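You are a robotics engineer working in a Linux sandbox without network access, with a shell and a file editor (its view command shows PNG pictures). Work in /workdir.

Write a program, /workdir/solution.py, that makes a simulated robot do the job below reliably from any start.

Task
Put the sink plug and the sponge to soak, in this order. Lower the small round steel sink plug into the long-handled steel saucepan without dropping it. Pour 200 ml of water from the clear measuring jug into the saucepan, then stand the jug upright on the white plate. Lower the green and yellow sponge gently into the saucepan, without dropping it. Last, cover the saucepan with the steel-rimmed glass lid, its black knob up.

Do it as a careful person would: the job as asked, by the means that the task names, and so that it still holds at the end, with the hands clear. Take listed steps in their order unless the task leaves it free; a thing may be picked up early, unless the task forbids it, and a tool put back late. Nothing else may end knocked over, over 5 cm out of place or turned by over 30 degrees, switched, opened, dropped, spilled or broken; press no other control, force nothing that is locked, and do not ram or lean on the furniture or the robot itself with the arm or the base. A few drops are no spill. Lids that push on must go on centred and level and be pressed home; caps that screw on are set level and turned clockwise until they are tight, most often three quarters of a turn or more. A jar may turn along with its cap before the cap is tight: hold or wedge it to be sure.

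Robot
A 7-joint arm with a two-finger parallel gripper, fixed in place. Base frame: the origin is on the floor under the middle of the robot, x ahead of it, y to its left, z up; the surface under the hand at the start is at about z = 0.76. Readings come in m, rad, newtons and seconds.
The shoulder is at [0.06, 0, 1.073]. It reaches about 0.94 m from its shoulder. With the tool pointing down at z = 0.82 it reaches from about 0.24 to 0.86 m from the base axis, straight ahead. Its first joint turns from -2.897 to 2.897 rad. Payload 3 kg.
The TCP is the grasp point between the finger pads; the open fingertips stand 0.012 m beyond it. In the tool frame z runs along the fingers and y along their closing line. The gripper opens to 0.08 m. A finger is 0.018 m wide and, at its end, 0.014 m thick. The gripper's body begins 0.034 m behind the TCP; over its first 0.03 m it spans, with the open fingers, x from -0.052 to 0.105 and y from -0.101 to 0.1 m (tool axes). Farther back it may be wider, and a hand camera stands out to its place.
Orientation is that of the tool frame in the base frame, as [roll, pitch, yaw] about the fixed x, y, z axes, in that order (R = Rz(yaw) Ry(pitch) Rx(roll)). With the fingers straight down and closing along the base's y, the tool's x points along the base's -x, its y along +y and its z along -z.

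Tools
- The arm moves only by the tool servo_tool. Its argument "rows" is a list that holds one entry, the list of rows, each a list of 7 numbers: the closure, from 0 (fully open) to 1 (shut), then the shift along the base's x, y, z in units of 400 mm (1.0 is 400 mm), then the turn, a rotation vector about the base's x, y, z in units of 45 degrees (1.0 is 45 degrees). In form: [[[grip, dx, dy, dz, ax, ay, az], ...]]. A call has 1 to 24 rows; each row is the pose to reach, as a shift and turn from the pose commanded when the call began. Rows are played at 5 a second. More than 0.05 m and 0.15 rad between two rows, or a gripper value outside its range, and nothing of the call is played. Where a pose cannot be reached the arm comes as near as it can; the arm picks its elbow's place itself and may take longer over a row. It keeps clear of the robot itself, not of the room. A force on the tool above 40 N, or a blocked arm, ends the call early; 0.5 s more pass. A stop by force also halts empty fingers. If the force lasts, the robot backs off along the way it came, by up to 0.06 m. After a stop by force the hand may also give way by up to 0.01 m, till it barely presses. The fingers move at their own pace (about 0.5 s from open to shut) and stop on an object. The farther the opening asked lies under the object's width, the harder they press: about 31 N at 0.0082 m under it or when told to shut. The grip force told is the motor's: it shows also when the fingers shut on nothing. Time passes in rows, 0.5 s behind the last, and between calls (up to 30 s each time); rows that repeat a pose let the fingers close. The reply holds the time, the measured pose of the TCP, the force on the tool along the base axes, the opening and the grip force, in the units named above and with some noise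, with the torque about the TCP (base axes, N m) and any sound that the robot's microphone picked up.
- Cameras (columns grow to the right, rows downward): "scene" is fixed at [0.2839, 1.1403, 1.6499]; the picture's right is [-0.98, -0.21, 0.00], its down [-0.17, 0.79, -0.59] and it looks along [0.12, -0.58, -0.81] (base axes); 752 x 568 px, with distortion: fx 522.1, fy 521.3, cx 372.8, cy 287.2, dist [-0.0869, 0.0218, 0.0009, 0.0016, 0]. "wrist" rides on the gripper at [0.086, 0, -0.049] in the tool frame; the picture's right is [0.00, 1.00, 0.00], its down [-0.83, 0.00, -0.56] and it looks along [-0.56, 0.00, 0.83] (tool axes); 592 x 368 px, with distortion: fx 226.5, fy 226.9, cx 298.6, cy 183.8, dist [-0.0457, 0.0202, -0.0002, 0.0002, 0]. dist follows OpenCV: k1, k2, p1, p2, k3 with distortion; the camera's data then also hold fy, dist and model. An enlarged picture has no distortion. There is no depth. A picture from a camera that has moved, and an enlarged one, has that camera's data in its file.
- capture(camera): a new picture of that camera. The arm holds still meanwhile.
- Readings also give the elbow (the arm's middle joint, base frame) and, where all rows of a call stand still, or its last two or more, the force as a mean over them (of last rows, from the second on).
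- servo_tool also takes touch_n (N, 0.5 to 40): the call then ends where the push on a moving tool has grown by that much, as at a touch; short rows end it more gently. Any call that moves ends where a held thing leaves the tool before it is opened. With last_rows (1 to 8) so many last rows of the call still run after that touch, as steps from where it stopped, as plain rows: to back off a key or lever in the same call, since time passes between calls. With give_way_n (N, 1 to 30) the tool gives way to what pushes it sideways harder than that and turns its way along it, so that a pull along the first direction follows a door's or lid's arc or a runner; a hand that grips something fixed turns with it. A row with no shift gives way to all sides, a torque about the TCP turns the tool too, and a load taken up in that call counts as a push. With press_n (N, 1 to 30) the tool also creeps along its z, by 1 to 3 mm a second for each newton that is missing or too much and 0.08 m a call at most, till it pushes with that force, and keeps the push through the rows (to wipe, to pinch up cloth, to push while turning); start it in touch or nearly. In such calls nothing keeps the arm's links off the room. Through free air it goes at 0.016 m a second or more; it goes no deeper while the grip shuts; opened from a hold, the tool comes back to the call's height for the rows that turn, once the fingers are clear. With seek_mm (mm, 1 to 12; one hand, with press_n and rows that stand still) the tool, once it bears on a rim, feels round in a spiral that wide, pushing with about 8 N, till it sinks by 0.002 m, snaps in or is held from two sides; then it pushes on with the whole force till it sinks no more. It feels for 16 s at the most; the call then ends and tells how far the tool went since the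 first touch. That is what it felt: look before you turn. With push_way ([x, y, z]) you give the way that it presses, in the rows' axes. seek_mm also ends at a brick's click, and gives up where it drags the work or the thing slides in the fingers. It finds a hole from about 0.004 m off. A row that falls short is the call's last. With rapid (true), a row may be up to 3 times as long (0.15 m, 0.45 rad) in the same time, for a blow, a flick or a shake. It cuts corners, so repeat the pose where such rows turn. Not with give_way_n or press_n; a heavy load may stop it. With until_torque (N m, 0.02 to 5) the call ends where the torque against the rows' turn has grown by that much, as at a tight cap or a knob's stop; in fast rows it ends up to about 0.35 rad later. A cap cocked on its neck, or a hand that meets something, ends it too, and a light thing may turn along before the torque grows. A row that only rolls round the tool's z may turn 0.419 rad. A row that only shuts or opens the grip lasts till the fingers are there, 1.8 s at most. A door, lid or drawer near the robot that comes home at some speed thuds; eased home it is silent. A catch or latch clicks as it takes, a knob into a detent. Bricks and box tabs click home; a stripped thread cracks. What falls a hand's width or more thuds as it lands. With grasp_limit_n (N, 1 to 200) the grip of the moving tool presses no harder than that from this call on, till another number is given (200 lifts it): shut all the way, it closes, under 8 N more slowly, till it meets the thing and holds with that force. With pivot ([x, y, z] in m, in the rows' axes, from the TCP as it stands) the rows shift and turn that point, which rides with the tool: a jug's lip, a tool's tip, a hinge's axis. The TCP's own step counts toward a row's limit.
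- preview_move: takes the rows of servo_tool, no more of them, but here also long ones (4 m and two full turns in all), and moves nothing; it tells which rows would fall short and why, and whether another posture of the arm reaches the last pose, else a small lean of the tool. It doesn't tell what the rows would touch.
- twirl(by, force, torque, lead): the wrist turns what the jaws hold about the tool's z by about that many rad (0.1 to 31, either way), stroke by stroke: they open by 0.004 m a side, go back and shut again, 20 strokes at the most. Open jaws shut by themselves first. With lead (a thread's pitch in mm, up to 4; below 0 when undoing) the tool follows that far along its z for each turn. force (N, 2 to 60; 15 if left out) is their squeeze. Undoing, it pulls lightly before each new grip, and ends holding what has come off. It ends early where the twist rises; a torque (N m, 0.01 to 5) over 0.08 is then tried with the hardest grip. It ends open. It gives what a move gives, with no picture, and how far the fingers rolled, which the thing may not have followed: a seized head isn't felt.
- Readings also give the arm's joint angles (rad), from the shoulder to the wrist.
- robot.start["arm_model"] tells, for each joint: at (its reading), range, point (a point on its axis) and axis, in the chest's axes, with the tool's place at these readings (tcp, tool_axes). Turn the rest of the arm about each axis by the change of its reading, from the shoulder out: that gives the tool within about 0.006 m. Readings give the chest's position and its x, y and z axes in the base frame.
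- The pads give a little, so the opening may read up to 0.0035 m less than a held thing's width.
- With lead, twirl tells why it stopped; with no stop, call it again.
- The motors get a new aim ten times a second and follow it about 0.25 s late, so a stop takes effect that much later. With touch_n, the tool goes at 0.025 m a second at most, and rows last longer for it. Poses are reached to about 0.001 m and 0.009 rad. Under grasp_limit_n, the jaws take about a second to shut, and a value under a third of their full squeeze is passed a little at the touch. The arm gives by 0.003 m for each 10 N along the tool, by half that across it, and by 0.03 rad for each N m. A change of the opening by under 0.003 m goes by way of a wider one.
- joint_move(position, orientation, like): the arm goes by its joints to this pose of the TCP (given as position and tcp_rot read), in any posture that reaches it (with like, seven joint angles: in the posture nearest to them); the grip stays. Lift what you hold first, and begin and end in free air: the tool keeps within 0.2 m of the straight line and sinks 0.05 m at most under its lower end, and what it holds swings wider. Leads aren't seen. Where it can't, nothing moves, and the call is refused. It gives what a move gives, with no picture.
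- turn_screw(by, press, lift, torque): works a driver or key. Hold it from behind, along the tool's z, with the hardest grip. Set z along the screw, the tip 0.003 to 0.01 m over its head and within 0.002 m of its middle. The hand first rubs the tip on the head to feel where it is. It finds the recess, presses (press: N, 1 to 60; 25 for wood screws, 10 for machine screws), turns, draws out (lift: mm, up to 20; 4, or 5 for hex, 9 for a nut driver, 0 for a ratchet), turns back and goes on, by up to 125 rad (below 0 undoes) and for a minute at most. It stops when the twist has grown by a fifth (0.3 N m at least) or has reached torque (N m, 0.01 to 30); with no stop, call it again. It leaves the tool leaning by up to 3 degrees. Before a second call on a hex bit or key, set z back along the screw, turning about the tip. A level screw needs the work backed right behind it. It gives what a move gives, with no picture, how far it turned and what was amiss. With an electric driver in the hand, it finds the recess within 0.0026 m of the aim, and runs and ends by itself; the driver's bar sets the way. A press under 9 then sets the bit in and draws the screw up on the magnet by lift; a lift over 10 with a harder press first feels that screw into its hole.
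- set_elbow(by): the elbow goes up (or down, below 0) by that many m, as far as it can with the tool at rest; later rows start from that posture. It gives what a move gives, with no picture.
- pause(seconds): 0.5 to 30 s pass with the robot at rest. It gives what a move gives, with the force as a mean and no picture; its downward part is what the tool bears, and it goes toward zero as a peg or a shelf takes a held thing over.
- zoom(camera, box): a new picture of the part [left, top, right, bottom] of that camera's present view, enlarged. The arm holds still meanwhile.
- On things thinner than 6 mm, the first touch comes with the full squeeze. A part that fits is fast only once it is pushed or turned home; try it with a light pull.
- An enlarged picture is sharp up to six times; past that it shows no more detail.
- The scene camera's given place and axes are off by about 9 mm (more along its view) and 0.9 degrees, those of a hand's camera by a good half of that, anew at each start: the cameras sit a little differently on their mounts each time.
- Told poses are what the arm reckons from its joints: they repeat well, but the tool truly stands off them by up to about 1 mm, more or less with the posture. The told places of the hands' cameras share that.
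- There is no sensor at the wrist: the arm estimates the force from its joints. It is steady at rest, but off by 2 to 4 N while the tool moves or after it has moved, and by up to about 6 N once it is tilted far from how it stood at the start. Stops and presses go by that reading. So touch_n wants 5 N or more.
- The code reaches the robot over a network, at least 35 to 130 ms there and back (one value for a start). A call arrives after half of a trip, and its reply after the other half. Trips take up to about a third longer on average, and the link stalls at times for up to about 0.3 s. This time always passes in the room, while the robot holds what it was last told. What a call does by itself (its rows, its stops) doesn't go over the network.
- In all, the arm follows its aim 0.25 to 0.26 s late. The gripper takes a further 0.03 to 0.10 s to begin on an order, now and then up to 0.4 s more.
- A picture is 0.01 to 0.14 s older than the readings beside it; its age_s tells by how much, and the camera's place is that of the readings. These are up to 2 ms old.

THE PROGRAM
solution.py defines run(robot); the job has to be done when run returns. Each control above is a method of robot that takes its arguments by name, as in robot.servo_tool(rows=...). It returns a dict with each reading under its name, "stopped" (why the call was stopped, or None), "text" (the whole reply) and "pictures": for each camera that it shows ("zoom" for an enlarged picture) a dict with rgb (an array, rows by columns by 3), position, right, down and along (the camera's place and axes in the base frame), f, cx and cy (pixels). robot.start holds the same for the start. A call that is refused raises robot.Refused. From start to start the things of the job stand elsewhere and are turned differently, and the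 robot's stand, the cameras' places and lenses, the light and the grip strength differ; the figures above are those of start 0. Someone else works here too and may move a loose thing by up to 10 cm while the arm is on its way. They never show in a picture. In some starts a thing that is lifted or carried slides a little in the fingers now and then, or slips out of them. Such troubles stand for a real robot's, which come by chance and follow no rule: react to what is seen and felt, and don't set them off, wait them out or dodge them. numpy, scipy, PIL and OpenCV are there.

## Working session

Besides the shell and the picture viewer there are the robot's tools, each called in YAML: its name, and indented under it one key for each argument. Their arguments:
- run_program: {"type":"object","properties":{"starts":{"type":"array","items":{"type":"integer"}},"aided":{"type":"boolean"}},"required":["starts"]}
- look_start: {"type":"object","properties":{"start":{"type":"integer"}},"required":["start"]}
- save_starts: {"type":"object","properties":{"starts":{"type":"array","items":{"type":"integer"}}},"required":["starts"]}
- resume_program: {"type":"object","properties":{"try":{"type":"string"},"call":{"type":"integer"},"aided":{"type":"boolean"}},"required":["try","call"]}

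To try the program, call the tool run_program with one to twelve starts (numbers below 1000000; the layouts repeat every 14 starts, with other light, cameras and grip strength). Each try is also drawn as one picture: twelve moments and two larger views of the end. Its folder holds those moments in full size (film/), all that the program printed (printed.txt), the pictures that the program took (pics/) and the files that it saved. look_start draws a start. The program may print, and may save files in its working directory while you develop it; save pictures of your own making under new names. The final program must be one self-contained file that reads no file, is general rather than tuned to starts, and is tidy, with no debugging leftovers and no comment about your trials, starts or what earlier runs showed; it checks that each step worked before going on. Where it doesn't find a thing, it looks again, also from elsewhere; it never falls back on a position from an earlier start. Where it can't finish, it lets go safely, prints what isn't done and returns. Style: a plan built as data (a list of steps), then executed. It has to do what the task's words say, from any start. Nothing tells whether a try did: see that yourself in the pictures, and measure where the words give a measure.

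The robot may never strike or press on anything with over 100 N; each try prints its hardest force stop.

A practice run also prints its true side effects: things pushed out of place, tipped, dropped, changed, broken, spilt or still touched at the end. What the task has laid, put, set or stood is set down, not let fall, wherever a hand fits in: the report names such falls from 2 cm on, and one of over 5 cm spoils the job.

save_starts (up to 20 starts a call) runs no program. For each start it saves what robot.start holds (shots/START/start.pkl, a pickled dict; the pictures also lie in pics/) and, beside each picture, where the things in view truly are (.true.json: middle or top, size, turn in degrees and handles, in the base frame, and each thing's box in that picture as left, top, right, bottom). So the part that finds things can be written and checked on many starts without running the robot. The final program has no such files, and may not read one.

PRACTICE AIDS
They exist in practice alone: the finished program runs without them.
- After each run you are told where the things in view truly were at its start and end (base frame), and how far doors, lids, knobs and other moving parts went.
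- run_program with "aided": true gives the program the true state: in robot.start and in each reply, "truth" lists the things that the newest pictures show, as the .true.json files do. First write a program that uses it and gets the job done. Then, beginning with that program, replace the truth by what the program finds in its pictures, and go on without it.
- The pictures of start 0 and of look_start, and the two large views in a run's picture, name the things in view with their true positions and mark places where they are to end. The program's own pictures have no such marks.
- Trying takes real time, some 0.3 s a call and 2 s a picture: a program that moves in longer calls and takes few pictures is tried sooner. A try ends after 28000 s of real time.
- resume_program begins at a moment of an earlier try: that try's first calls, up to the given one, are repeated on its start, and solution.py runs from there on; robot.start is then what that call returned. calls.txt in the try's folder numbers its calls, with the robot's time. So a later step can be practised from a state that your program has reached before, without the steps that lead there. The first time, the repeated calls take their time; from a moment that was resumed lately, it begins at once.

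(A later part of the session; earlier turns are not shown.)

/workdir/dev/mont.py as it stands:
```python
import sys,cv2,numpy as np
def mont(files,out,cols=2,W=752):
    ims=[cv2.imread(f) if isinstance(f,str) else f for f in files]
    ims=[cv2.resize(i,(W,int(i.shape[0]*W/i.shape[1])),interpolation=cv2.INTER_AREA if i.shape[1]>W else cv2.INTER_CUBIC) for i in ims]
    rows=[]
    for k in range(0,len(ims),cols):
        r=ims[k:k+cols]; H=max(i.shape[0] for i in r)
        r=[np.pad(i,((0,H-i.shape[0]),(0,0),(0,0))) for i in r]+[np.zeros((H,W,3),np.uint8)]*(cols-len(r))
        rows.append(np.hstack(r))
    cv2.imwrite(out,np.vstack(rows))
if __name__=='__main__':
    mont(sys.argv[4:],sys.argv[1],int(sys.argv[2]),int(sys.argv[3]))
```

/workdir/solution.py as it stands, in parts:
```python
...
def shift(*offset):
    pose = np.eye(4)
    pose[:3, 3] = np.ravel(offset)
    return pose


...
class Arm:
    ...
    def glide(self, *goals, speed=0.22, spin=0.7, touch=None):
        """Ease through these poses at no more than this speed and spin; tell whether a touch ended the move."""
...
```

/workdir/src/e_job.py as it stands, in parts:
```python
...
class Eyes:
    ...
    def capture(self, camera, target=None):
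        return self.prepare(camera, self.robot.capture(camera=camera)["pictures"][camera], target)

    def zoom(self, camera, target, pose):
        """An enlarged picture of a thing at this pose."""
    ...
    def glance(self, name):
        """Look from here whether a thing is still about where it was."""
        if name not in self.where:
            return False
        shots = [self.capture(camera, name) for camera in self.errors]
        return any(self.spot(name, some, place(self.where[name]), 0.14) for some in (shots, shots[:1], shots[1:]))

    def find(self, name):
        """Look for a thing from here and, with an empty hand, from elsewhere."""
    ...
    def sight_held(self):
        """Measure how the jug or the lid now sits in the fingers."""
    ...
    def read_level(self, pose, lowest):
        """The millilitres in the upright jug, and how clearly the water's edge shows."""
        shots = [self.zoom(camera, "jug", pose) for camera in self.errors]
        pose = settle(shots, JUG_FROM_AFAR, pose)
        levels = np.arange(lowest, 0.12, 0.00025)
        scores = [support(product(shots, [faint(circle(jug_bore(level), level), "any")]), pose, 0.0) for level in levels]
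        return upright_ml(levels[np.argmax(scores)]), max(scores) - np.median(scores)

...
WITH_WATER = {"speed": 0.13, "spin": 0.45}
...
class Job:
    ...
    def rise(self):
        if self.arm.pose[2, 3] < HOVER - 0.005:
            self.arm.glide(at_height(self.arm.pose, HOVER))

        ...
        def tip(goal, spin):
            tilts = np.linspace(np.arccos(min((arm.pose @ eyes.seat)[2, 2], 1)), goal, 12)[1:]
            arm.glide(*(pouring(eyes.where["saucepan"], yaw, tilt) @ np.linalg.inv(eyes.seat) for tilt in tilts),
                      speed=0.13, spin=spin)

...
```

```bash
cd /workdir && cat src/d_arm.py
```

```text
# ---------------------------------------------------------------- the arm

class Setback(Exception):
    """A step did not go as planned."""


def pointing(yaw=0.0, lean=0.0):
    """The tool pointing down with its camera on the side of this yaw, and leaning over to that side."""
    return turn(yaw * Z) @ turn(lean * Y) @ turn(np.pi * X)


def at_height(pose, z):
    return shift(0, 0, z - pose[2, 3]) @ pose


class Chain:
    """The arm's kinematics, for many postures at once."""

    def __init__(self, start):
        model, chest = start["arm_model"], np.array(start["chest position"])
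        self.rest, self.tcp = np.array(model["at"]), model["tcp"] + chest
        self.points, self.axes = model["point"] + chest, np.array(model["axis"])
        self.tool = Rotation.from_matrix(np.transpose(model["tool_axes"])).as_matrix()
        self.low, self.high = (np.array(model["range"]) + [0.06, -0.06]).T
        self.low[3] = 0.68  # short of the stretched elbow

    def forward(self, joints):
        """The tool's places and axes, and those of the joints."""
        rotation, offset, points, axes = np.tile(np.eye(3), (len(joints), 1, 1)), 0, [], []
        for point, axis, angles in zip(self.points, self.axes, (joints - self.rest).T):
            points.append(rotation @ point + offset)
            axes.append(rotation @ axis)
            rotation = rotation @ Rotation.from_rotvec(angles[:, None] * axis).as_matrix()
            offset = points[-1] - rotation @ point
        return rotation @ self.tcp + offset, rotation @ self.tool, np.stack(points, 1), np.stack(axes, 1)

    def bearing(self, points):
        away = points - self.points[0]
        return np.arctan2(away[..., 1], away[..., 0])

    def twist(self, poses):
        """How far the hand is turned against the arm, counted within the last joint's range."""
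        angle = np.arctan2(poses[..., 1, 1], poses[..., 0, 1]) - np.pi / 2 - self.bearing(place(poses))
        return (angle + 125 * DEG) % (2 * np.pi) - 125 * DEG

    def solve(self, poses):
        """Elbow-up postures for these poses, and by how much each falls short."""
        joints = np.tile([0, 0.3, 0, 1.8, 0, 1.0, 0], (len(poses), 1))
        joints[:, 0], joints[:, 6] = self.bearing(place(poses)), -self.twist(poses)
        for _ in range(30):
            joints = np.clip(joints, self.low, self.high)
            tcp, rotation, points, axes = self.forward(joints)
            error = np.c_[place(poses) - tcp, 0.3 * rotvec(poses[:, :3, :3] @ rotation.swapaxes(1, 2))]
            jacobian = np.concatenate([np.cross(axes, tcp[:, None] - points), 0.3 * axes], 2)
            ease = np.tile([1, 1, 0.3, 1, 1, 1, 1], (len(poses), 1))[..., None]
            for _ in range(2):
                moving = jacobian * ease
                step = (ease * moving @ np.linalg.solve(moving.swapaxes(1, 2) @ moving + 1e-4 * np.eye(6),
                                                        error[..., None]))[..., 0]
                ease[(joints <= self.low) & (step < 0) | (joints >= self.high) & (step > 0)] = 0
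            joints = joints + step / np.maximum(1, abs(step).max(1, keepdims=True) / 0.3)
        return np.clip(joints, self.low, self.high), np.linalg.norm(error, axis=1)

    def strain(self, poses):
        """0 for an easy pose, about 1 for one at a joint's limit, and far more for one out of reach."""
        joints, short = self.solve(poses.reshape(-1, 4, 4))
        room = np.minimum(joints - self.low, self.high - joints).min(1)
        return (np.clip(1 - room / 0.35, 0, 1) + 1000 * short).reshape(poses.shape[:-2])


class Arm:
    """Moves of the tool, each reckoned from where the tool was last measured."""

    def __init__(self, robot):
        self.robot, self.reading, self.chain = robot, robot.start, Chain(robot.start)
        self.opening = 0.08

    @property
    def pose(self):
        return shift(self.reading["position"]) @ turn(Rotation.from_euler("xyz", self.reading["tcp_rot"]).as_rotvec())

    @property
    def width(self):
        return self.reading["grip_width"]

    def play(self, poses, **options):
        """Pass through these poses, five a second; give the reason if the move was stopped."""
        here = self.pose
        rows = [[1 - self.opening / 0.08, *(place(pose) - place(here)) / 0.4,
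                 *rotvec(pose[:3, :3] @ here[:3, :3].T) / (45 * DEG)] for pose in poses]
        self.reading = self.robot.servo_tool(rows=[np.array(rows).tolist()], **options)
        return self.reading["stopped"]

    def glide(self, *goals, speed=0.22, spin=0.7, touch=None):
        """Ease through these poses at no more than this speed and spin; tell whether a touch ended the move."""
        path = [self.pose, *goals]
        seconds = np.cumsum([0, *(max(np.divide(gap(*leg), (speed, spin))) + 1e-6 for leg in zip(path, goals))])
        calls = int(seconds[-1] // 3) + 1
        ticks = np.linspace(0, 1, int(7.5 * seconds[-1] / calls) + 3)[1:]
        for call in range(calls):
            shares = np.interp((call + ticks ** 2 * (3 - 2 * ticks)) / calls * seconds[-1], seconds, range(len(path)))
            legs = np.minimum(shares.astype(int), len(goals) - 1)
            stop = self.play([blend(path[leg], path[leg + 1], share - leg) for leg, share in zip(legs, shares)],
                             **({"touch_n": touch} if touch else {}))
            if stop and touch and "left the tool" not in stop:
                return True
            if stop:
                raise Setback(stop)
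        distance, angle = gap(self.pose, goals[-1])
        if distance > 0.008 or angle > 0.06:
            raise Setback("the arm did not reach its goal")
        return False

    def swing(self, goal, **pace):
        """Glide to a pose, turning the hand the way round that the last joint allows."""
        here, chain = self.pose, self.chain
        angle = chain.twist(goal) + chain.bearing(place(goal)) - chain.twist(here) - chain.bearing(place(here))

        def turned(pose, by):
            return shift(place(pose)) @ turn(by * Z) @ shift(-place(pose)) @ pose

        self.glide(blend(turned(here, angle / 2), turned(goal, -angle / 2), 0.5), goal, **pace)

    def jump(self, goal):
        """Take the empty hand to a pose in free air, in a fresh elbow-up posture."""
        try:
            self.reading = self.robot.joint_move(
                position=place(goal).tolist(), like=self.chain.solve(goal[None])[0][0].tolist(),
                orientation=Rotation.from_matrix(goal[:3, :3]).as_euler("xyz").tolist())
        except self.robot.Refused:
            self.swing(goal)
        if self.reading["stopped"]:
            raise Setback(self.reading["stopped"])

    def jaws(self, opening):
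        self.opening = opening
        self.play([self.pose] * 3)

    def outline(self):
        """Clouds of points, each round one part of the arm."""
        joints = self.chain.forward(np.array([self.reading["joint angles"]]))[2][0]
        spine = [joints[0] - 0.33 * Z, *joints[[0, 2, 3, 5]], *carry(self.pose, np.outer([-0.24, -0.15], Z))]
        ball = lattice(*[(-1, -0.4, 0.4, 1)] * 3)
        ball *= 0.065 / np.linalg.norm(ball, axis=1, keepdims=True)
        return [carry(self.pose, HAND), carry(self.pose, HAND_CAMERA),
                *(np.r_[ball + first, ball + second] for first, second in zip(spine, spine[1:]))]
```

```bash
cd /workdir && cat src/e_job.py
```

```text
# ---------------------------------------------------------------- what the robot knows of the table

SURE = {"jug": 0.5, "saucepan": 0.62, "plate": 0.7, "lid": 0.62, "plug": 0.75, "sponge": 0.6, "jar": 0.6, "grinder": 0.7}


class Eyes:
    """Takes pictures and keeps track of where the things stand and how one sits in the hand."""

    def __init__(self, robot, arm):
        self.robot, self.arm = robot, arm
        self.errors = {"wrist": np.zeros(6), "scene": np.zeros(6)}
        self.where, self.held, self.seat = {}, None, None
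        self.first = {camera: self.prepare(camera, robot.start["pictures"][camera]) for camera in self.errors}
        self.first_pose = arm.pose

    def prepare(self, camera, picture, target=None):
        """A shot in which all is marked that may hide the target."""
        shot, tool = Shot(picture, self.errors[camera]), self.arm.pose
        hiding = [carry(tool, finger(self.arm.width, side)) for side in (1, -1)]
        if camera == "scene":
            hiding += self.arm.outline()
        if self.held == "lid" and target != "lid":
            rim = carry(tool @ self.seat, np.stack([circle(0.074, 0.0), circle(0.074, 0.012), circle(0.094, 0.01)], 1))
            hiding += [np.r_[first, second] for first, second in zip(rim, rim[1:])]
        elif self.held not in (None, "jug", target):
            hiding.append(carry(tool @ self.seat, bulk(self.held)))
        if target in self.where:
            distance = {name: np.hypot(*(place(pose) - picture["position"])[:2]) for name, pose in self.where.items()}
            hiding += [carry(self.where[name], bulk(name)) for name in ("saucepan", "jar", "grinder")
                       if distance.get(name, np.inf) < distance[target] - 0.07]
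        for points in hiding:
            shot.hide(points)
        return shot

    def capture(self, camera, target=None):
        return self.prepare(camera, self.robot.capture(camera=camera)["pictures"][camera], target)

    def zoom(self, camera, target, pose):
        """An enlarged picture of a thing at this pose."""
        back = self.first_pose @ np.linalg.inv(self.arm.pose) if camera == "wrist" else np.eye(4)
        pixels, size = self.first[camera].project(carry(back @ pose, bulk(target))), self.first[camera].clear.shape[::-1]
        margin = 0.15 * np.ptp(pixels, axis=0).max()
        low = np.clip(pixels.min(0) - margin, 0, np.subtract(size, 60))
        box = np.r_[low, np.clip(pixels.max(0) + margin, low + 60, size)].astype(int).tolist()
        return self.prepare(camera, self.robot.zoom(camera=camera, box=box)["pictures"]["zoom"], target)

    def viewpoints(self, focus):
        """Tool poses from which the hand's camera overlooks this point from different sides."""
        bearing = self.arm.chain.bearing(focus)
        for facing, dip, ahead, aside in ((0, 65, -0.22, 0), (-60, 68, -0.14, 0.22), (80, 68, -0.08, -0.24), (150, 85, -0.1, 0)):
            pose = (standing(focus, bearing) @ shift(ahead, aside, 0.5)
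                    @ pointing((facing + 180) * DEG, CAMERA_DIP - dip * DEG) @ shift(-CAMERA))
            while self.arm.chain.strain(pose) > 2 and np.hypot(*place(pose)[:2]) > 0.5:
                pose = shift(-0.05 * heading(self.arm.chain.bearing(place(pose)))) @ pose
            yield pose

    def survey(self):
        """Look over the table from three sides, bring the cameras into agreement and find the things."""
        scene, shots = self.first["scene"].picture, list(self.first.values())
        middle = scene["position"] + scene["along"] * (TABLE - scene["position"][2]) / scene["along"][2]
        pose, score = max((search([shot], "saucepan", middle, 0.65) for shot in shots), key=second)
        self.focus = place(pose) if score > SURE["saucepan"] else middle
        pads, views = [], []
        for viewpoint in islice(self.viewpoints(self.focus), 3):
            self.arm.jump(viewpoint)
            shots.append(self.capture("wrist"))
            pads += product([Shot(shots[-1].picture, self.errors["wrist"])], pad_edges(self.arm.width), [self.arm.pose])
        for name in ("saucepan", "plate", "lid", "plug", "jar", "grinder"):
            found = [(shot, *search([shot], name, self.focus, 0.6)) for shot in shots]
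            found = [(shot, name, pose) for shot, pose, score in found if score > SURE[name]]
            views += max(([view for view in found if gap(view[2], pose)[0] < 0.06] for *_, pose in found), key=len, default=[])
        calibrate(self.errors, views, pads)
        for name in SHAPES:
            self.spot(name, shots, self.focus, 0.6)

    def spot(self, name, shots, around, reach):
        """Note where these pictures show a thing; tell whether they do."""
        pose, score = search(shots, name, around, reach)
        if score > SURE[name]:
            self.where[name] = pose
        return score > SURE[name]

    def glance(self, name):
        """Look from here whether a thing is still about where it was."""
        if name not in self.where:
            return False
        shots = [self.capture(camera, name) for camera in self.errors]
        return any(self.spot(name, some, place(self.where[name]), 0.14) for some in (shots, shots[:1], shots[1:]))

    def find(self, name):
        """Look for a thing from here and, with an empty hand, from elsewhere."""
        if self.glance(name):
            return self.where[name]
        around = place(standing(place(self.where[name]))) if name in self.where else self.focus
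        for viewpoint in () if self.held else self.viewpoints(around):
            self.arm.jump(viewpoint)
            shots = [self.capture(camera) for camera in self.errors]
            if any(self.spot(name, shots, around, reach) for reach in (0.2, 0.6)):
                return self.where[name]
        raise Setback(f"the {name} is not to be seen")

    def sight_held(self):
        """Measure how the jug or the lid now sits in the fingers."""
        tool, rings = self.arm.pose, SHAPES[self.held].rings
        edges = {"wrist": JUG_FROM_HAND, "scene": JUG_FROM_AFAR} if self.held == "jug" else {"wrist": rings, "scene": rings}
        pairs = [pair for camera in edges for pair in product([self.zoom(camera, self.held, tool @ self.seat)], edges[camera])]
        swung = np.array([turn(angle * DEG * Y) @ self.seat for angle in np.arange(-12, 12, 0.25)])
        seat = swung[support(pairs, tool @ swung, 2.0).argmax()]

        def moved(numbers):
            return shift(numbers[:3]) @ turn(numbers[3:]) @ seat

        seat = moved(fit(lambda numbers: [(*pair, tool @ moved(numbers)) for pair in pairs],
                         np.array([0.002, 0.001, 0.002, 0.02, 0.04, 0.02]), (10, 5, 3)))
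        score = support(pairs, tool @ seat)
        if score > 0.45:
            self.seat = seat
        return score

    def read_level(self, pose, lowest):
        """The millilitres in the upright jug, and how clearly the water's edge shows."""
        shots = [self.zoom(camera, "jug", pose) for camera in self.errors]
        pose = settle(shots, JUG_FROM_AFAR, pose)
        levels = np.arange(lowest, 0.12, 0.00025)
        scores = [support(product(shots, [faint(circle(jug_bore(level), level), "any")]), pose, 0.0) for level in levels]
        return upright_ml(levels[np.argmax(scores)]), max(scores) - np.median(scores)

    def read_tilt(self):
        """The tilt of the pouring jug as the waterline on its floor shows it, else as it sits in the hand."""
        pose = self.arm.pose @ self.seat
        shot, tilt = self.zoom("wrist", "jug", pose), np.arccos(pose[2, 2])
        tilts = tilt + np.arange(-4, 4, 0.05) * DEG
        line = faint(polyline([(0, -0.04, JUG_FLOOR), (0, 0.04, JUG_FLOOR)], 16), "step")
        contrast = shot.response(line, np.array([pose @ shift(waterline(each) * X) for each in tilts]), np.zeros(1))[0]
        scores = np.median(contrast[..., 0], axis=1)
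        return tilts[scores.argmax()] if scores.max() > 0.4 else tilt, tilt, scores.max()


# ---------------------------------------------------------------- the job

POUR_ML = 200
HOVER = TABLE + 0.24  # from here up the empty hand may move freely
CARRY = TABLE + 0.165  # the underside of a carried thing passes over all that stands on the table
TALLEST = TABLE + 0.15
WITH_WATER = {"speed": 0.13, "spin": 0.45}
YAWS = np.arange(0, 360, 10) * DEG


@dataclass
class Grasp:
    """The jaws' opening before and in a grasp, the widths that mean a hold, and the way in (in the thing's frame)."""
    before: float
    holding: float
    widths: tuple
    entry: np.ndarray = field(default_factory=lambda: np.zeros(3))


GRASPS = {"plug": Grasp(0.044, 0.0, (0.008, 0.024)), "jug": Grasp(0.044, 0.0, (0.017, 0.026), 0.006 * X),
          "sponge": Grasp(0.08, 0.048, (0.045, 0.06)), "lid": Grasp(0.066, 0.0, (0.025, 0.044))}


def jug_grip(lean):
    """The handle's top pinched with the fingertips braced against the wall, so that the jug cannot swivel."""
    return shift(0.0555 + 0.0105 * np.cos(lean) + 0.009 * np.sin(lean), 0, 0.127) @ pointing(0, lean)


def pouring(pan, yaw, tilt):
    """The jug at this tilt with its lip over the saucepan, as low as its belly allows."""
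    height = PAN_RIM + np.interp(tilt / DEG, (0, 30, 50, 58, 70), (0.217, 0.115, 0.057, 0.045, 0.035))
    return standing(place(pan), yaw) @ shift(0.033, 0, height) @ turn(-tilt * Y) @ shift(-JUG_LIP)


class Job:
    def __init__(self, robot):
        self.robot, self.arm = robot, Arm(robot)
        self.eyes = Eyes(robot, self.arm)
        self.to_leave = self.left = None

    def cost(self, options, opening, ignore=(), load=None):
        """How hard each option (a row of tool poses) is for the arm, and how near it comes to other things."""
        options = np.array(options)
        hand = carry(options, np.r_[HAND, HAND_CAMERA, finger(opening, 1), finger(opening, -1)])
        points = hand if load is None else np.concatenate([hand, carry(options, load)], 2)
        others = np.concatenate([posts(name, pose)[ignore.get(name, 0):] for name, pose in self.eyes.where.items()])
        offsets = points[..., None, :] - others[:, :3]
        room = np.maximum(np.hypot(offsets[..., 0], offsets[..., 1]) - others[:, 3], offsets[..., 2]).min((1, 2, 3))
        return self.arm.chain.strain(options).max(1) + np.interp(room, (-0.1, 0.003, 0.012, 0.03), (100, 5, 1, 0))

    def choose(self, options, costs):
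        """The index of the cheapest option, with a small liking for those that need little turning."""
        twist = self.arm.chain.twist
        costs = costs + 0.1 * abs(twist(np.array(options)[:, 0]) - twist(self.arm.pose))
        if costs.min() > 8:
            raise Setback("there is no safe way for the hand")
        return costs.argmin()

    def rise(self):
        if self.arm.pose[2, 3] < HOVER - 0.005:
            self.arm.glide(at_height(self.arm.pose, HOVER))

    def pick(self, name, grips, dislikes):
        """Take a thing by the best of these grips (tool poses in its frame), and lift it."""
        arm, eyes, grasp = self.arm, self.eyes, GRASPS[name]

        def best(pose):
            options = [[pose @ grip, at_height(pose @ grip, HOVER)] for grip in grips]
            return options[self.choose(options, self.cost(options, grasp.before, {name: 99}) + dislikes)][0]

        def follow(goal, old):
            new = eyes.where[name]
            period = {"jug": 2 * np.pi, "sponge": np.pi}.get(name, 1e-9)
            angle = (yaw_of(new) - yaw_of(old) + period / 2) % period - period / 2
            return shift(place(new)) @ turn(angle * Z) @ shift(-place(old)) @ goal, new

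        pose = eyes.find(name)
        goal = best(pose)
        arm.jump(at_height(goal, HOVER))
        arm.opening = grasp.before
        for height, slack in ((goal[2, 3] + 0.04, 0.015), (goal[2, 3], 0.006)):
            if not eyes.glance(name):
                raise Setback(f"the {name} is not under the hand")
            aimed, (goal, pose) = goal, follow(goal, pose)
            if gap(aimed, goal)[0] > slack or gap(aimed, goal)[1] > 0.15:
                raise Setback(f"the {name} has been moved")
            entry = shift(pose[:3, :3] @ grasp.entry) @ goal
            if height > goal[2, 3] + 0.01:
                arm.glide(at_height(entry, HOVER - 0.03), at_height(entry, height))
            elif arm.glide(at_height(entry, height + 0.03), entry, goal, touch=12):
                raise Setback(f"the fingers met something on their way to the {name}")
        arm.jaws(grasp.holding)
        if not grasp.widths[0] < arm.width < grasp.widths[1]:
            raise Setback(f"the fingers missed the {name}")
        eyes.held, eyes.seat, self.home = name, np.linalg.inv(arm.pose) @ pose, eyes.where.pop(name)
        free = shift(0.012 * Z - pose[:3, :3] @ grasp.entry * 1.5) @ goal
        arm.glide(free, at_height(free, goal[2, 3] + CARRY - pose[2, 3]), speed=0.13)
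        self.check_hold()

    def check_hold(self):
        low, high = GRASPS[self.eyes.held].widths
        if not low < self.arm.width < high:
            raise Setback(f"the {self.eyes.held} left the tool")

    def set_down(self, goal, beyond=0.012):
        """Lower what is held till it is felt to stand."""
        self.arm.glide(shift(0.012 * Z) @ goal, speed=0.1, spin=0.4)
        for _ in range(2):
            self.arm.glide(shift(-beyond * Z) @ goal, speed=0.012, touch=6)
            if self.arm.pose[2, 3] < goal[2, 3] + 0.004:
                break

    def release(self, opening, pose):
        self.arm.jaws(opening)
        self.eyes.where[self.eyes.held], self.eyes.held = pose, None

    def bring(self, target, ways, ignore, **pace):
        """Carry what is held to the start of the best of ways(the target's pose); give that way's index."""
        arm, eyes = self.arm, self.eyes
        for _ in range(4):
            pose = eyes.where[target]
            options = ways(pose)
            index = self.choose(options, self.cost(options, arm.width + 0.02, ignore, carry(eyes.seat, bulk(eyes.held))))
            arm.swing(options[index][0], **pace)
            self.check_hold()
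            if gap(eyes.find(target), pose)[0] < 0.015:
                return index
        raise Setback(f"the {target} does not stay in its place")

    def survey(self):
        self.eyes.survey()
        for name in ("saucepan", "plate", *GRASPS):
            if name not in self.eyes.where:
                self.eyes.find(name)

    def put_plug(self):
        """The hand is wider than the saucepan, so it dips in at one side, rolled so that one end of it goes in too."""
        arm, eyes = self.arm, self.eyes
        choices = lattice(YAWS, np.array([0, -15, 15]) * DEG)
        self.pick("plug", [shift(0.026 * Z) @ pointing(*choice) for choice in choices], 8 * abs(choices[:, 1]))

        def dips(pan):
            return [[standing(place(pan), yaw) @ shift(0, -aside, z) @ pointing() @ turn(-16 * DEG * X) @ turn(3 * DEG * Y)
                     for aside, z in ((0.034, CARRY - TABLE + 0.03), (0.034, 0.09), (0.038, 0.07), (0.038, 0.044))]
                    for yaw in YAWS]

        index = self.bring("saucepan", dips, {"saucepan": 1})
        above, rim, inside, floor = dips(eyes.where["saucepan"])[index]
        arm.glide(above, rim, speed=0.1)
        arm.glide(inside, shift(-0.002 * Z) @ floor, speed=0.02, touch=7)
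        if arm.pose[2, 3] > floor[2, 3] + 0.008:
            raise Setback("the hand does not get down into the saucepan")
        self.release(0.03, standing(place(arm.pose @ eyes.seat), z=TABLE + PAN_FLOOR))
        arm.glide(inside, rim, speed=0.05)
        self.rise()

    def stands(self, plate, seat):
        return [[standing(place(plate), yaw, z) @ np.linalg.inv(seat) for z in (CARRY, TABLE + PLATE_WELL)] for yaw in YAWS]

    def pours(self, pan, seat):
        return [[pouring(pan, yaw, tilt * DEG) @ np.linalg.inv(seat) for tilt in (0, 30, 50, 76)] for yaw in YAWS]

    def take_jug(self):
        eyes = self.eyes
        leans = np.array([10, 16, 22, 28, 34]) * DEG
        dislikes = []
        for seat in (np.linalg.inv(jug_grip(lean)) for lean in leans):
            load = carry(seat, bulk("jug"))
            dislikes.append(self.cost(self.pours(eyes.where["saucepan"], seat), 0.044, {"saucepan": 1, "jug": 99}, load).min()
                            + self.cost(self.stands(eyes.where["plate"], seat), 0.044, {"plate": 1, "jug": 99}, load).min())
        if self.left is None:
            self.left = eyes.read_level(eyes.find("jug"), 0.028)[0]
            self.to_leave = self.left - POUR_ML
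        self.pick("jug", [jug_grip(lean) for lean in leans], np.array(dislikes) + leans)
        eyes.sight_held()

    def pour(self):
        arm, eyes = self.arm, self.eyes
        if eyes.held != "jug":
            self.take_jug()
        yaw = YAWS[self.bring("saucepan", lambda pan: self.pours(pan, eyes.seat), {"saucepan": 1}, **WITH_WATER)]

        def tip(goal, spin):
            tilts = np.linspace(np.arccos(min((arm.pose @ eyes.seat)[2, 2], 1)), goal, 12)[1:]
            arm.glide(*(pouring(eyes.where["saucepan"], yaw, tilt) @ np.linalg.inv(eyes.seat) for tilt in tilts),
                      speed=0.13, spin=spin)

        tip(tilt_leaving(self.left) - 7 * DEG, 0.4)
        eyes.sight_held()
        last = tilt_leaving(self.to_leave)
        aim = last - 4 * DEG
        for _ in range(4):
            tip(aim, 0.12)
            arm.reading = self.robot.pause(seconds=3)
            eyes.sight_held()
            shown, tilt, _ = eyes.read_tilt()
            self.left = tilted_ml(shown)
            if self.left < self.to_leave + 4:
                break
            aim = tilt + last - shown
        tip(0, 0.4)

    def stand_jug(self):
        arm, eyes = self.arm, self.eyes
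        yaw = YAWS[self.bring("plate", lambda plate: self.stands(plate, eyes.seat), {"plate": 1}, **WITH_WATER)]
        goal = standing(place(eyes.where["plate"]), yaw, TABLE + PLATE_WELL)
        arm.glide(shift(0.04 * Z) @ goal @ np.linalg.inv(eyes.seat), **WITH_WATER)
        eyes.sight_held()
        self.set_down(goal @ np.linalg.inv(eyes.seat))
        self.release(0.055, goal)
        back = shift(0.005 * goal[:3, 0]) @ arm.pose
        arm.glide(back, at_height(back, HOVER), speed=0.13)
        eyes.read_level(eyes.find("jug"), 0.012)

    def put_sponge(self):
        """Taken slantwise by one end, the sponge hangs low enough to reach the floor while the hand stays over the rim."""
        arm, eyes = self.arm, self.eyes
        choices = lattice((0, np.pi), (0, np.pi), (1, 0.5, 0))
        self.pick("sponge", [turn(end * Z) @ shift(0.028 * slant, 0, 0.029) @ pointing(0, 22 * DEG * slant) @ turn(flip * Z)
                             for end, flip, slant in choices], 2 * (1 - choices[:, 2]))
        eyes.zoom("wrist", "plug", eyes.where["plug"])

        def dips(pan):
            away = place(pan) - place(eyes.where["plug"])
            side = np.arctan2(away[1], away[0])
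            return [[standing(place(pan) + 0.008 * heading(side), z=z) @ pointing(side + angle * DEG)
                     @ shift(-0.8 * eyes.seat[0, 3] * X) for z in (HOVER, TABLE + PAN_RIM - 0.032)]
                    for angle in (90, -90, 75, -75, 105, -105)]

        index = self.bring("saucepan", dips, {"saucepan": 1, "plug": 1})
        above, floor = dips(eyes.where["saucepan"])[index]
        arm.glide(above, shift(0.02 * Z) @ floor, speed=0.1)
        arm.glide(floor, speed=0.02, touch=7)
        eyes.capture("wrist"); eyes.zoom("scene", "saucepan", eyes.where["saucepan"])
        self.release(0.072, standing(place(eyes.where["saucepan"]), z=TABLE + PAN_FLOOR))
        self.rise()
        eyes.glance("sponge")

    def put_lid(self):
        arm, eyes = self.arm, self.eyes
        choices = lattice(YAWS, np.array([0, 10, 20, 30]) * DEG)
        self.pick("lid", [shift(0.05 * Z) @ pointing(*choice) for choice in choices], 2 * choices[:, 1])
        eyes.sight_held()

        def covers(pan):
            return [[standing(place(pan), yaw, z) @ np.linalg.inv(eyes.seat) for z in (CARRY, TABLE + 0.086)] for yaw in YAWS]

        index = self.bring("saucepan", covers, {"saucepan": 99, "plug": 1, "sponge": 99})
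        eyes.sight_held()
        self.set_down(covers(eyes.where["saucepan"])[index][1])
        self.release(0.066, at_height(eyes.where["saucepan"], TABLE + 0.086))
        arm.glide(at_height(arm.pose, HOVER + 0.1))
        eyes.glance("lid")


def run(robot):
    job = Job(robot)
    for step in (job.survey, job.put_plug, job.pour, job.stand_jug, job.put_sponge, job.put_lid):
        step()
```

```bash
cd /workdir && cat dev/hook.py dev/lg.sh dev/lib.py dev/v.py dev/t12.py
```

```text
# ======== development hook
import pickle, time, traceback
_run = run
_NAMES={'saucepan':'saucepan','plate':'side plate','lid':'saucepan lid','plug':'plug','sponge':'sponge','jug':'measuring jug','jar':'storage jar lid'}
class _Spy:
    def __init__(s,r): s.r=r; s.start=r.start; s.Refused=r.Refused; s.log=open('log.txt','w'); s.truth={}; s.n=0; s.t0=time.time(); s.shots=[]
    def w(s,*a): print(*a,file=s.log,flush=True)
    def __getattr__(s,name):
        def f(**kw):
            try: r=getattr(s.r,name)(**kw)
            except s.Refused as e: s.w('REFUSED',name,e); raise
            s.n+=1
            if name in('capture','zoom'):
                for t in r.get('truth') or []: s.truth[t['name']]=t
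            else:
                extra=[l for l in r['text'].split('\n') if any(k in l for k in('reach','sound','heard','thud','clink'))]
                s.w(f"  #{s.n} {name} n={len(kw['rows'][0]) if 'rows' in kw else ''} t={r['t']} p={r['position']} rot={r['tcp_rot']} F={r['contact_force']} w={r['grip_width']} {r['finger_force']} q={np.round(r['joint angles'],2).tolist()}",r['stopped'] or '',*extra)
            return r
        return f
def _fmt(v):
    if isinstance(v,np.ndarray) and v.shape==(4,4): return f"<{np.round(place(v),4).tolist()} yaw {yaw_of(v)/DEG:.1f} tilt {np.arccos(np.clip(v[2,2],-1,1))/DEG:.1f}>"
    if isinstance(v,tuple): return '('+', '.join(map(_fmt,v))+')'
    if isinstance(v,(float,np.floating)): return f"{v:.3f}"
    return str(v) if isinstance(v,(str,int,bool,np.bool_,np.integer,type(None))) else '.'
def run(robot):
    spy=_Spy(robot)
    def wrap(cls,name,after=None):
        old=getattr(cls,name)
        def new(self,*a,**k):
            try: r=old(self,*a,**k)
            except Setback as e: spy.w('SETBACK in',name,e); raise
            spy.w(name,_fmt(a),'->',_fmt(r),after(self,a,r) if after else '',f'[{time.time()-spy.t0:.0f}s]'); return r
        setattr(cls,name,new)
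    def tr(name,pose):
        t=spy.truth.get(_NAMES.get(name))
        if not t or pose is None: return ''
        c=carry(pose,np.array([[{'saucepan':.083,'jug':.0153}.get(name,0),0,{'saucepan':.0485}.get(name,SHAPES[name].height/2)]]))[0]
        return f"err {np.round((c-t['centre'])*1000,1).tolist()} true yaw {t.get('yaw')} tilt {t.get('tilt')}"
    global search
    _search=search
    def search(shots,name,*a,**k):
        r=_search(shots,name,*a,**k); spy.w('   search',name,[getattr(s,'id',-1) for s in shots],_fmt(r),tr(name,r[0])); return r
    _prep=Eyes.prepare
    def prep(self,camera,picture,target=None):
        s=_prep(self,camera,picture,target); s.id=len(spy.shots); d=dict(picture); rd=self.arm.reading
        d.update(cam=camera,tag=str(target),tcp=rd['position'],rot=rd['tcp_rot'],q=rd['joint angles'],width=rd['grip_width'],truth=list(spy.truth.values()),clear=np.packbits(s.clear>0),err=s.error,held=self.held,seat=self.seat,where=dict(self.where),call=spy.n); spy.shots.append(d); spy.w('   shot',s.id,camera,target); return s
    Eyes.prepare=prep
    wrap(Eyes,'sight_held',lambda s,a,r:_fmt(s.arm.pose@s.seat)+' grip '+_fmt(np.linalg.inv(s.seat))+' '+tr(s.held,s.arm.pose@s.seat))
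    wrap(Eyes,'survey',lambda s,a,r:str({k:np.round(v*1000,1).tolist() for k,v in s.errors.items()})+' '.join(n+' '+tr(n,p) for n,p in s.where.items()))
    for n in('read_level','read_tilt'): wrap(Eyes,n)
    wrap(Job,'choose',lambda s,a,r:f"cost {a[1][r]:.2f} twist {s.arm.chain.twist(np.array(a[0][r][0]))/DEG:.0f}")
    for n in [n for n in vars(Job) if n.startswith(('put_','pour','stand_','pick','recover','check_','take_')) and n not in('pours','check_hold')]: wrap(Job,n)
    try: _run(spy)
    except Exception: spy.w(traceback.format_exc()); print(traceback.format_exc()[-600:])
    finally: pickle.dump(spy.shots,open('shots.pkl','wb'))
#!/bin/bash
grep -v "^   shot" runs/$1/log.txt | sed -n '/^survey/,$p' | sed 's/ q=\[[^]]*\]//; s/servo_tool/st/; s/ true yaw/ ty/g; s/, /,/g' | cut -c1-${2:-200}
import glob,pickle,sys,json,time
sys.path.insert(0,'/workdir/dev')
from mont import mont
exec(compile(''.join(open(f).read() for f in sorted(glob.glob('/workdir/src/*.py'))),'solution','exec'))
np.set_printoptions(precision=2,suppress=True,linewidth=170)
NAMES={'saucepan':'saucepan','plate':'side plate','lid':'saucepan lid','plug':'plug','sponge':'sponge','jug':'measuring jug','jar':'storage jar lid'}
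def tposes(things):
    T={t['name']:t for t in things}; out={}
    for k,n in NAMES.items():
        if n not in T: continue
        t=T[n]
        if k=='sponge':
            c=np.array(t['corners'])[:,:2]; d=[c[i]-c[0] for i in (1,2,3)]; d.sort(key=np.linalg.norm); yaw=np.arctan2(d[1][1],d[1][0])
        else: yaw=t['yaw']*DEG
        out[k]=standing(t['centre'],yaw)@shift({'saucepan':-0.083,'jug':-0.0153}.get(k,0),0,0)
    if 'saucepan' in out: out['grinder']=out['saucepan']@shift(.15,.25,0)
    return out
def start_truth(s):
    o={}
    for c in('wrist','scene'): o.update(tposes(json.load(open(f'/workdir/shots/{s}/pics/000_{c}.true.json'))['things']))
    return o
def campose(d):
    T=np.eye(4); T[:3,3]=d['position']; T[:3,:3]=Rotation.from_matrix(np.column_stack([d['right'],d['down'],d['along']])).as_matrix(); return T
_st=pickle.load(open('/workdir/shots/8/start.pkl','rb')); _T=np.eye(4); _T[:3,3]=_st['position']; _T[:3,:3]=Rotation.from_euler('xyz',_st['tcp_rot']).as_matrix(); CAMT=np.linalg.inv(_T)@campose(_st['pictures']['wrist'])
def tool_of(d):
    if d['cam']=='wrist': return campose(d)@np.linalg.inv(CAMT)
    T=np.eye(4); T[:3,3]=d['tcp']; T[:3,:3]=Rotation.from_euler('xyz',d['rot']).as_matrix(); return T
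def fingers_(w):
    return [np.r_[lattice((-.012,.012),(s*(w/2-.001),s*(w/2+.017)),(.014,)),lattice((-.014,.014),(s*(w/2-.001),s*(w/2+.029)),(-.022,-.04))] for s in(1,-1)]
def mk(d,err):
    s=Shot(d,err[d['cam']])
    if d['cam']=='wrist':
        for side in (1,-1): s.hide(carry(tool_of(d),finger(0.08 if d.get('width') is None else d['width'],side)))
    return s
def draw(shot,items,scale=2,gain=1.0,crop=None):
    rgb=shot.picture['rgb']*(0.6+0.4*shot.clear[...,None])
    im=cv2.resize(np.clip(rgb[...,::-1]*gain,0,255).astype(np.uint8),None,fx=scale,fy=scale,interpolation=cv2.INTER_CUBIC)
    for pts in items:
        for u,v in shot.project(pts): cv2.circle(im,(int(((u+.5)*scale-.5)*16),int(((v+.5)*scale-.5)*16)),16,(0,255,0),-1,cv2.LINE_AA,4)
    if crop is not None:
        uv=shot.project(np.concatenate(items))*scale; c=(uv.min(0)+uv.max(0))/2; h=int((uv.max(0)-uv.min(0)).max()*crop)
        im=cv2.getRectSubPix(im,(h,h),tuple(map(float,c)))
    return im
def lines(name,pose): return [carry(pose,e.points) for e in [*SHAPES[name].rings,*SHAPES[name].marks]]
def load(run):
    S=pickle.load(open(f'/workdir/runs/{run}/shots.pkl','rb')); out=[]
    for d in S:
        s=Shot(d,d['err']); s.clear=np.unpackbits(d['clear'])[:s.clear.size].reshape(s.clear.shape).astype(np.float32); s.d=d; s.tool=tool_of(d); s.T=tposes(d['truth']); out.append(s)
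    return out
from lib import *
S=load(sys.argv[1]); ims=[]
for i in sys.argv[4:]:
    s=S[int(i)]; d=s.d; it=[]
    if d['held']==d['tag']=='jug': it=[carry(s.tool@d['seat'],e.points) for e in (JUG_FROM_HAND if d['cam']=='wrist' else JUG_FROM_AFAR)]
    im=draw(s,it,1,min(2,110/d['rgb'].mean()*.8)); cv2.putText(im,f"{i} {d['tag']}",(5,18),0,.6,(0,255,255)); ims.append(im)
mont(ims,'/workdir/view/a.png',int(sys.argv[2]),int(sys.argv[3]))
from lib import *
S=load(sys.argv[1])
for i in map(int,sys.argv[2:]):
    s=S[i]; d=s.d
    if d['held']:
        pose=s.tool@S[i+2].d['seat']
    else: pose=d['where']['jug']
    pose=standing(place(pose),yaw_of(pose),pose[2,3]) if not d['held'] else pose
    if d['cam']=='scene' or not d['held']: pose=settle([s],JUG_FROM_AFAR,pose)
    hs=np.arange(-0.006,0.12,0.00025)
    sc=np.array([support([(s,faint(circle(jug_bore(h),0),'any'))],shift(carry(pose,h*Z[None])[0]),0) for h in hs])
    pk=[(round(hs[k]*1000,1),round(sc[k],2)) for k in np.argsort(-sc) if sc[k]==sc[max(0,k-5):k+6].max()][:4]
    print(i,d['cam'],d['held'],[(float(a),float(b),round(upright_ml(a/1000))) for a,b in pk],np.median(sc).round(2))
```

```bash
cd /workdir && python - <<'E'
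import re
p='src/e_job.py'; s=open(p).read()
s=s.replace("""        eyes.read_level(eyes.find("jug"), 0.012)
""","""        eyes.read_level(goal, 0.012)
""")
s=s.replace("""        arm.glide(shift(0.04 * Z) @ goal @ np.linalg.inv(eyes.seat), **WITH_WATER)
        eyes.sight_held()
""","""        eyes.sight_held()
        arm.glide(shift(0.04 * Z) @ goal @ np.linalg.inv(eyes.seat), **WITH_WATER)
""")
s=s.replace("""        tip(0, 0.4)
""","""        tip(0, 0.4)
        arm.reading = self.robot.pause(seconds=2)
        eyes.sight_held()
""")
s=s.replace("""        arm.glide(inside, rim, speed=0.05)
        self.rise()
""","""        arm.glide(inside, rim, speed=0.05)
        self.rise()
        eyes.zoom("wrist", "saucepan", eyes.where["saucepan"]); eyes.zoom("scene", "saucepan", eyes.where["saucepan"])
""")
s=s.replace("""        eyes.glance("sponge")
""","""        eyes.glance("sponge")
        eyes.zoom("wrist", "saucepan", eyes.where["saucepan"]); eyes.zoom("scene", "saucepan", eyes.where["saucepan"])
""")
s=s.replace("""        eyes.glance("lid")
""","""        eyes.glance("lid")
        eyes.zoom("wrist", "saucepan", eyes.where["saucepan"]); eyes.zoom("scene", "saucepan", eyes.where["saucepan"])
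""")
s=s.replace("""        eyes.zoom("wrist", "plug", eyes.where["plug"])
""","""        eyes.capture("wrist", "sponge"); eyes.zoom("scene", "sponge", arm.pose @ eyes.seat)
""")
open(p,'w').write(s)
E
cat src/*.py dev/hook.py > solution.py
```

```text
(no output)
```

run_program:
  starts: [8,0]
  aided: true

```text
start 8: the program ran to its end; ended at 186 s after 139 calls; force stops 0; side effects: none; picture: runs/011_start8/film.png
truly, at the start (base frame, m): plug middle [0.348, -0.471, 0.773], turned 23.0 degrees; saucepan middle [0.6, -0.433, 0.809], turned -90.0 degrees; measuring jug middle [0.62, -0.175, 0.832], turned -90.0 degrees; side plate middle [0.811, -0.235, 0.77], turned 92.0 degrees; sponge middle [0.314, -0.225, 0.776]; saucepan lid middle [0.352, -0.754, 0.789], turned 4.0 degrees; storage jar lid middle [0.615, -0.005, 0.894], turned -78.0 degrees
truly, at the end (base frame, m): plug middle [0.561, -0.328, 0.778], turned 42.0 degrees; saucepan middle [0.6, -0.433, 0.809], turned -90.0 degrees; measuring jug middle [0.803, -0.246, 0.839], turned -131.0 degrees; side plate middle [0.811, -0.235, 0.77], turned 92.0 degrees; sponge middle [0.611, -0.356, 0.785]; saucepan lid middle [0.6, -0.35, 0.875], turned 43.0 degrees; storage jar lid middle [0.615, -0.005, 0.894], turned -78.0 degrees; big grinder jar middle [0.85, -0.527, 0.833], turned -90.0 degrees; storage jar middle [0.615, -0.005, 0.829], turned -78.0 degrees
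truly, parts that move: dial turns from 0 (shut) to 355 (open) degrees: 0 at the start, 0 to 0 on the way, 0 at the end; mixer speed dial turns from 0 (shut) to 120 (open) degrees: 0 at the start, 0 to 0 on the way, 0 at the end; mixer pulse button slides from 0 (shut) to 4 (open) mm: -0 at the start, -0 to -0 on the way, -0 at the end

start 0: the program ran to its end; ended at 73 s after 39 calls; force stops 0; side effects: none; picture: runs/011_start0/film.png
truly, at the start (base frame, m): plug middle [0.554, 0.335, 0.773], turned -164.0 degrees; saucepan middle [0.483, 0.6, 0.809], turned 0.0 degrees; measuring jug middle [0.171, 0.427, 0.832], turned 133.0 degrees; side plate middle [0.25, 0.84, 0.77], turned 0.0 degrees; sponge middle [0.443, 0.371, 0.776]; saucepan lid middle [0.753, 0.366, 0.789], turned -99.0 degrees; storage jar lid middle [0.055, 0.615, 0.894], turned 12.0 degrees; storage jar middle [0.055, 0.615, 0.829], turned 12.0 degrees
truly, at the end (base frame, m): plug middle [0.377, 0.561, 0.778], turned -140.0 degrees; saucepan middle [0.483, 0.6, 0.809], turned 0.0 degrees; measuring jug middle [0.171, 0.427, 0.832], turned 133.0 degrees; side plate middle [0.25, 0.84, 0.77], turned 0.0 degrees; sponge middle [0.443, 0.371, 0.776]; saucepan lid middle [0.753, 0.366, 0.789], turned -99.0 degrees; storage jar lid middle [0.055, 0.615, 0.894], turned 12.0 degrees; storage jar middle [0.055, 0.615, 0.829], turned 12.0 degrees; spoon middle [-0.055, 0.635, 0.769], turned 94.0 degrees; teaspoon middle [-0.12, 0.625, 0.767], turned 87.0 degrees; almond bowl middle [0.03, 0.815, 0.783], turned 0.0 degrees; cashew bowl middle [-0.09, 0.775, 0.78], turned 0.0 degrees; kitchen scale tare button middle [-0.245, 0.584, 0.779], slid to -0.0 (shut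 0.0, open 0.002)
truly, parts that move: kitchen scale tare button slides from 0 (shut) to 2 (open) mm: -0 at the start, -0 to -0 on the way, -0 at the end
py", line 938, in pour
    self.take_jug()
    ~~~~~~~~~~~~~^^
  File "solution.py", line 1053, in new
    try: r=old(self,*a,**k)
           ~~~^^^^^^^^^^^^^
  File "solution.py", line 932, in take_jug
    self.pick("jug", [jug_grip(lean) for lean in leans], np.array(dislikes) + leans)
    ~~~~~~~~~^^^^^^^^^^^^^^^^^^^^^^^^^^^^^^^^^^^^^^^^^^^^^^^^^^^^^^^^^^^^^^^^^^^^^^^
  File "solution.py", line 1053, in new
    try: r=old(self,*a,**k)
           ~~~^^^^^^^^^^^^^
  File "solution.py", line 843, in pick
    raise Setback(f"the {name} has been moved")
<run_path>.Setback: the jug has been moved
```

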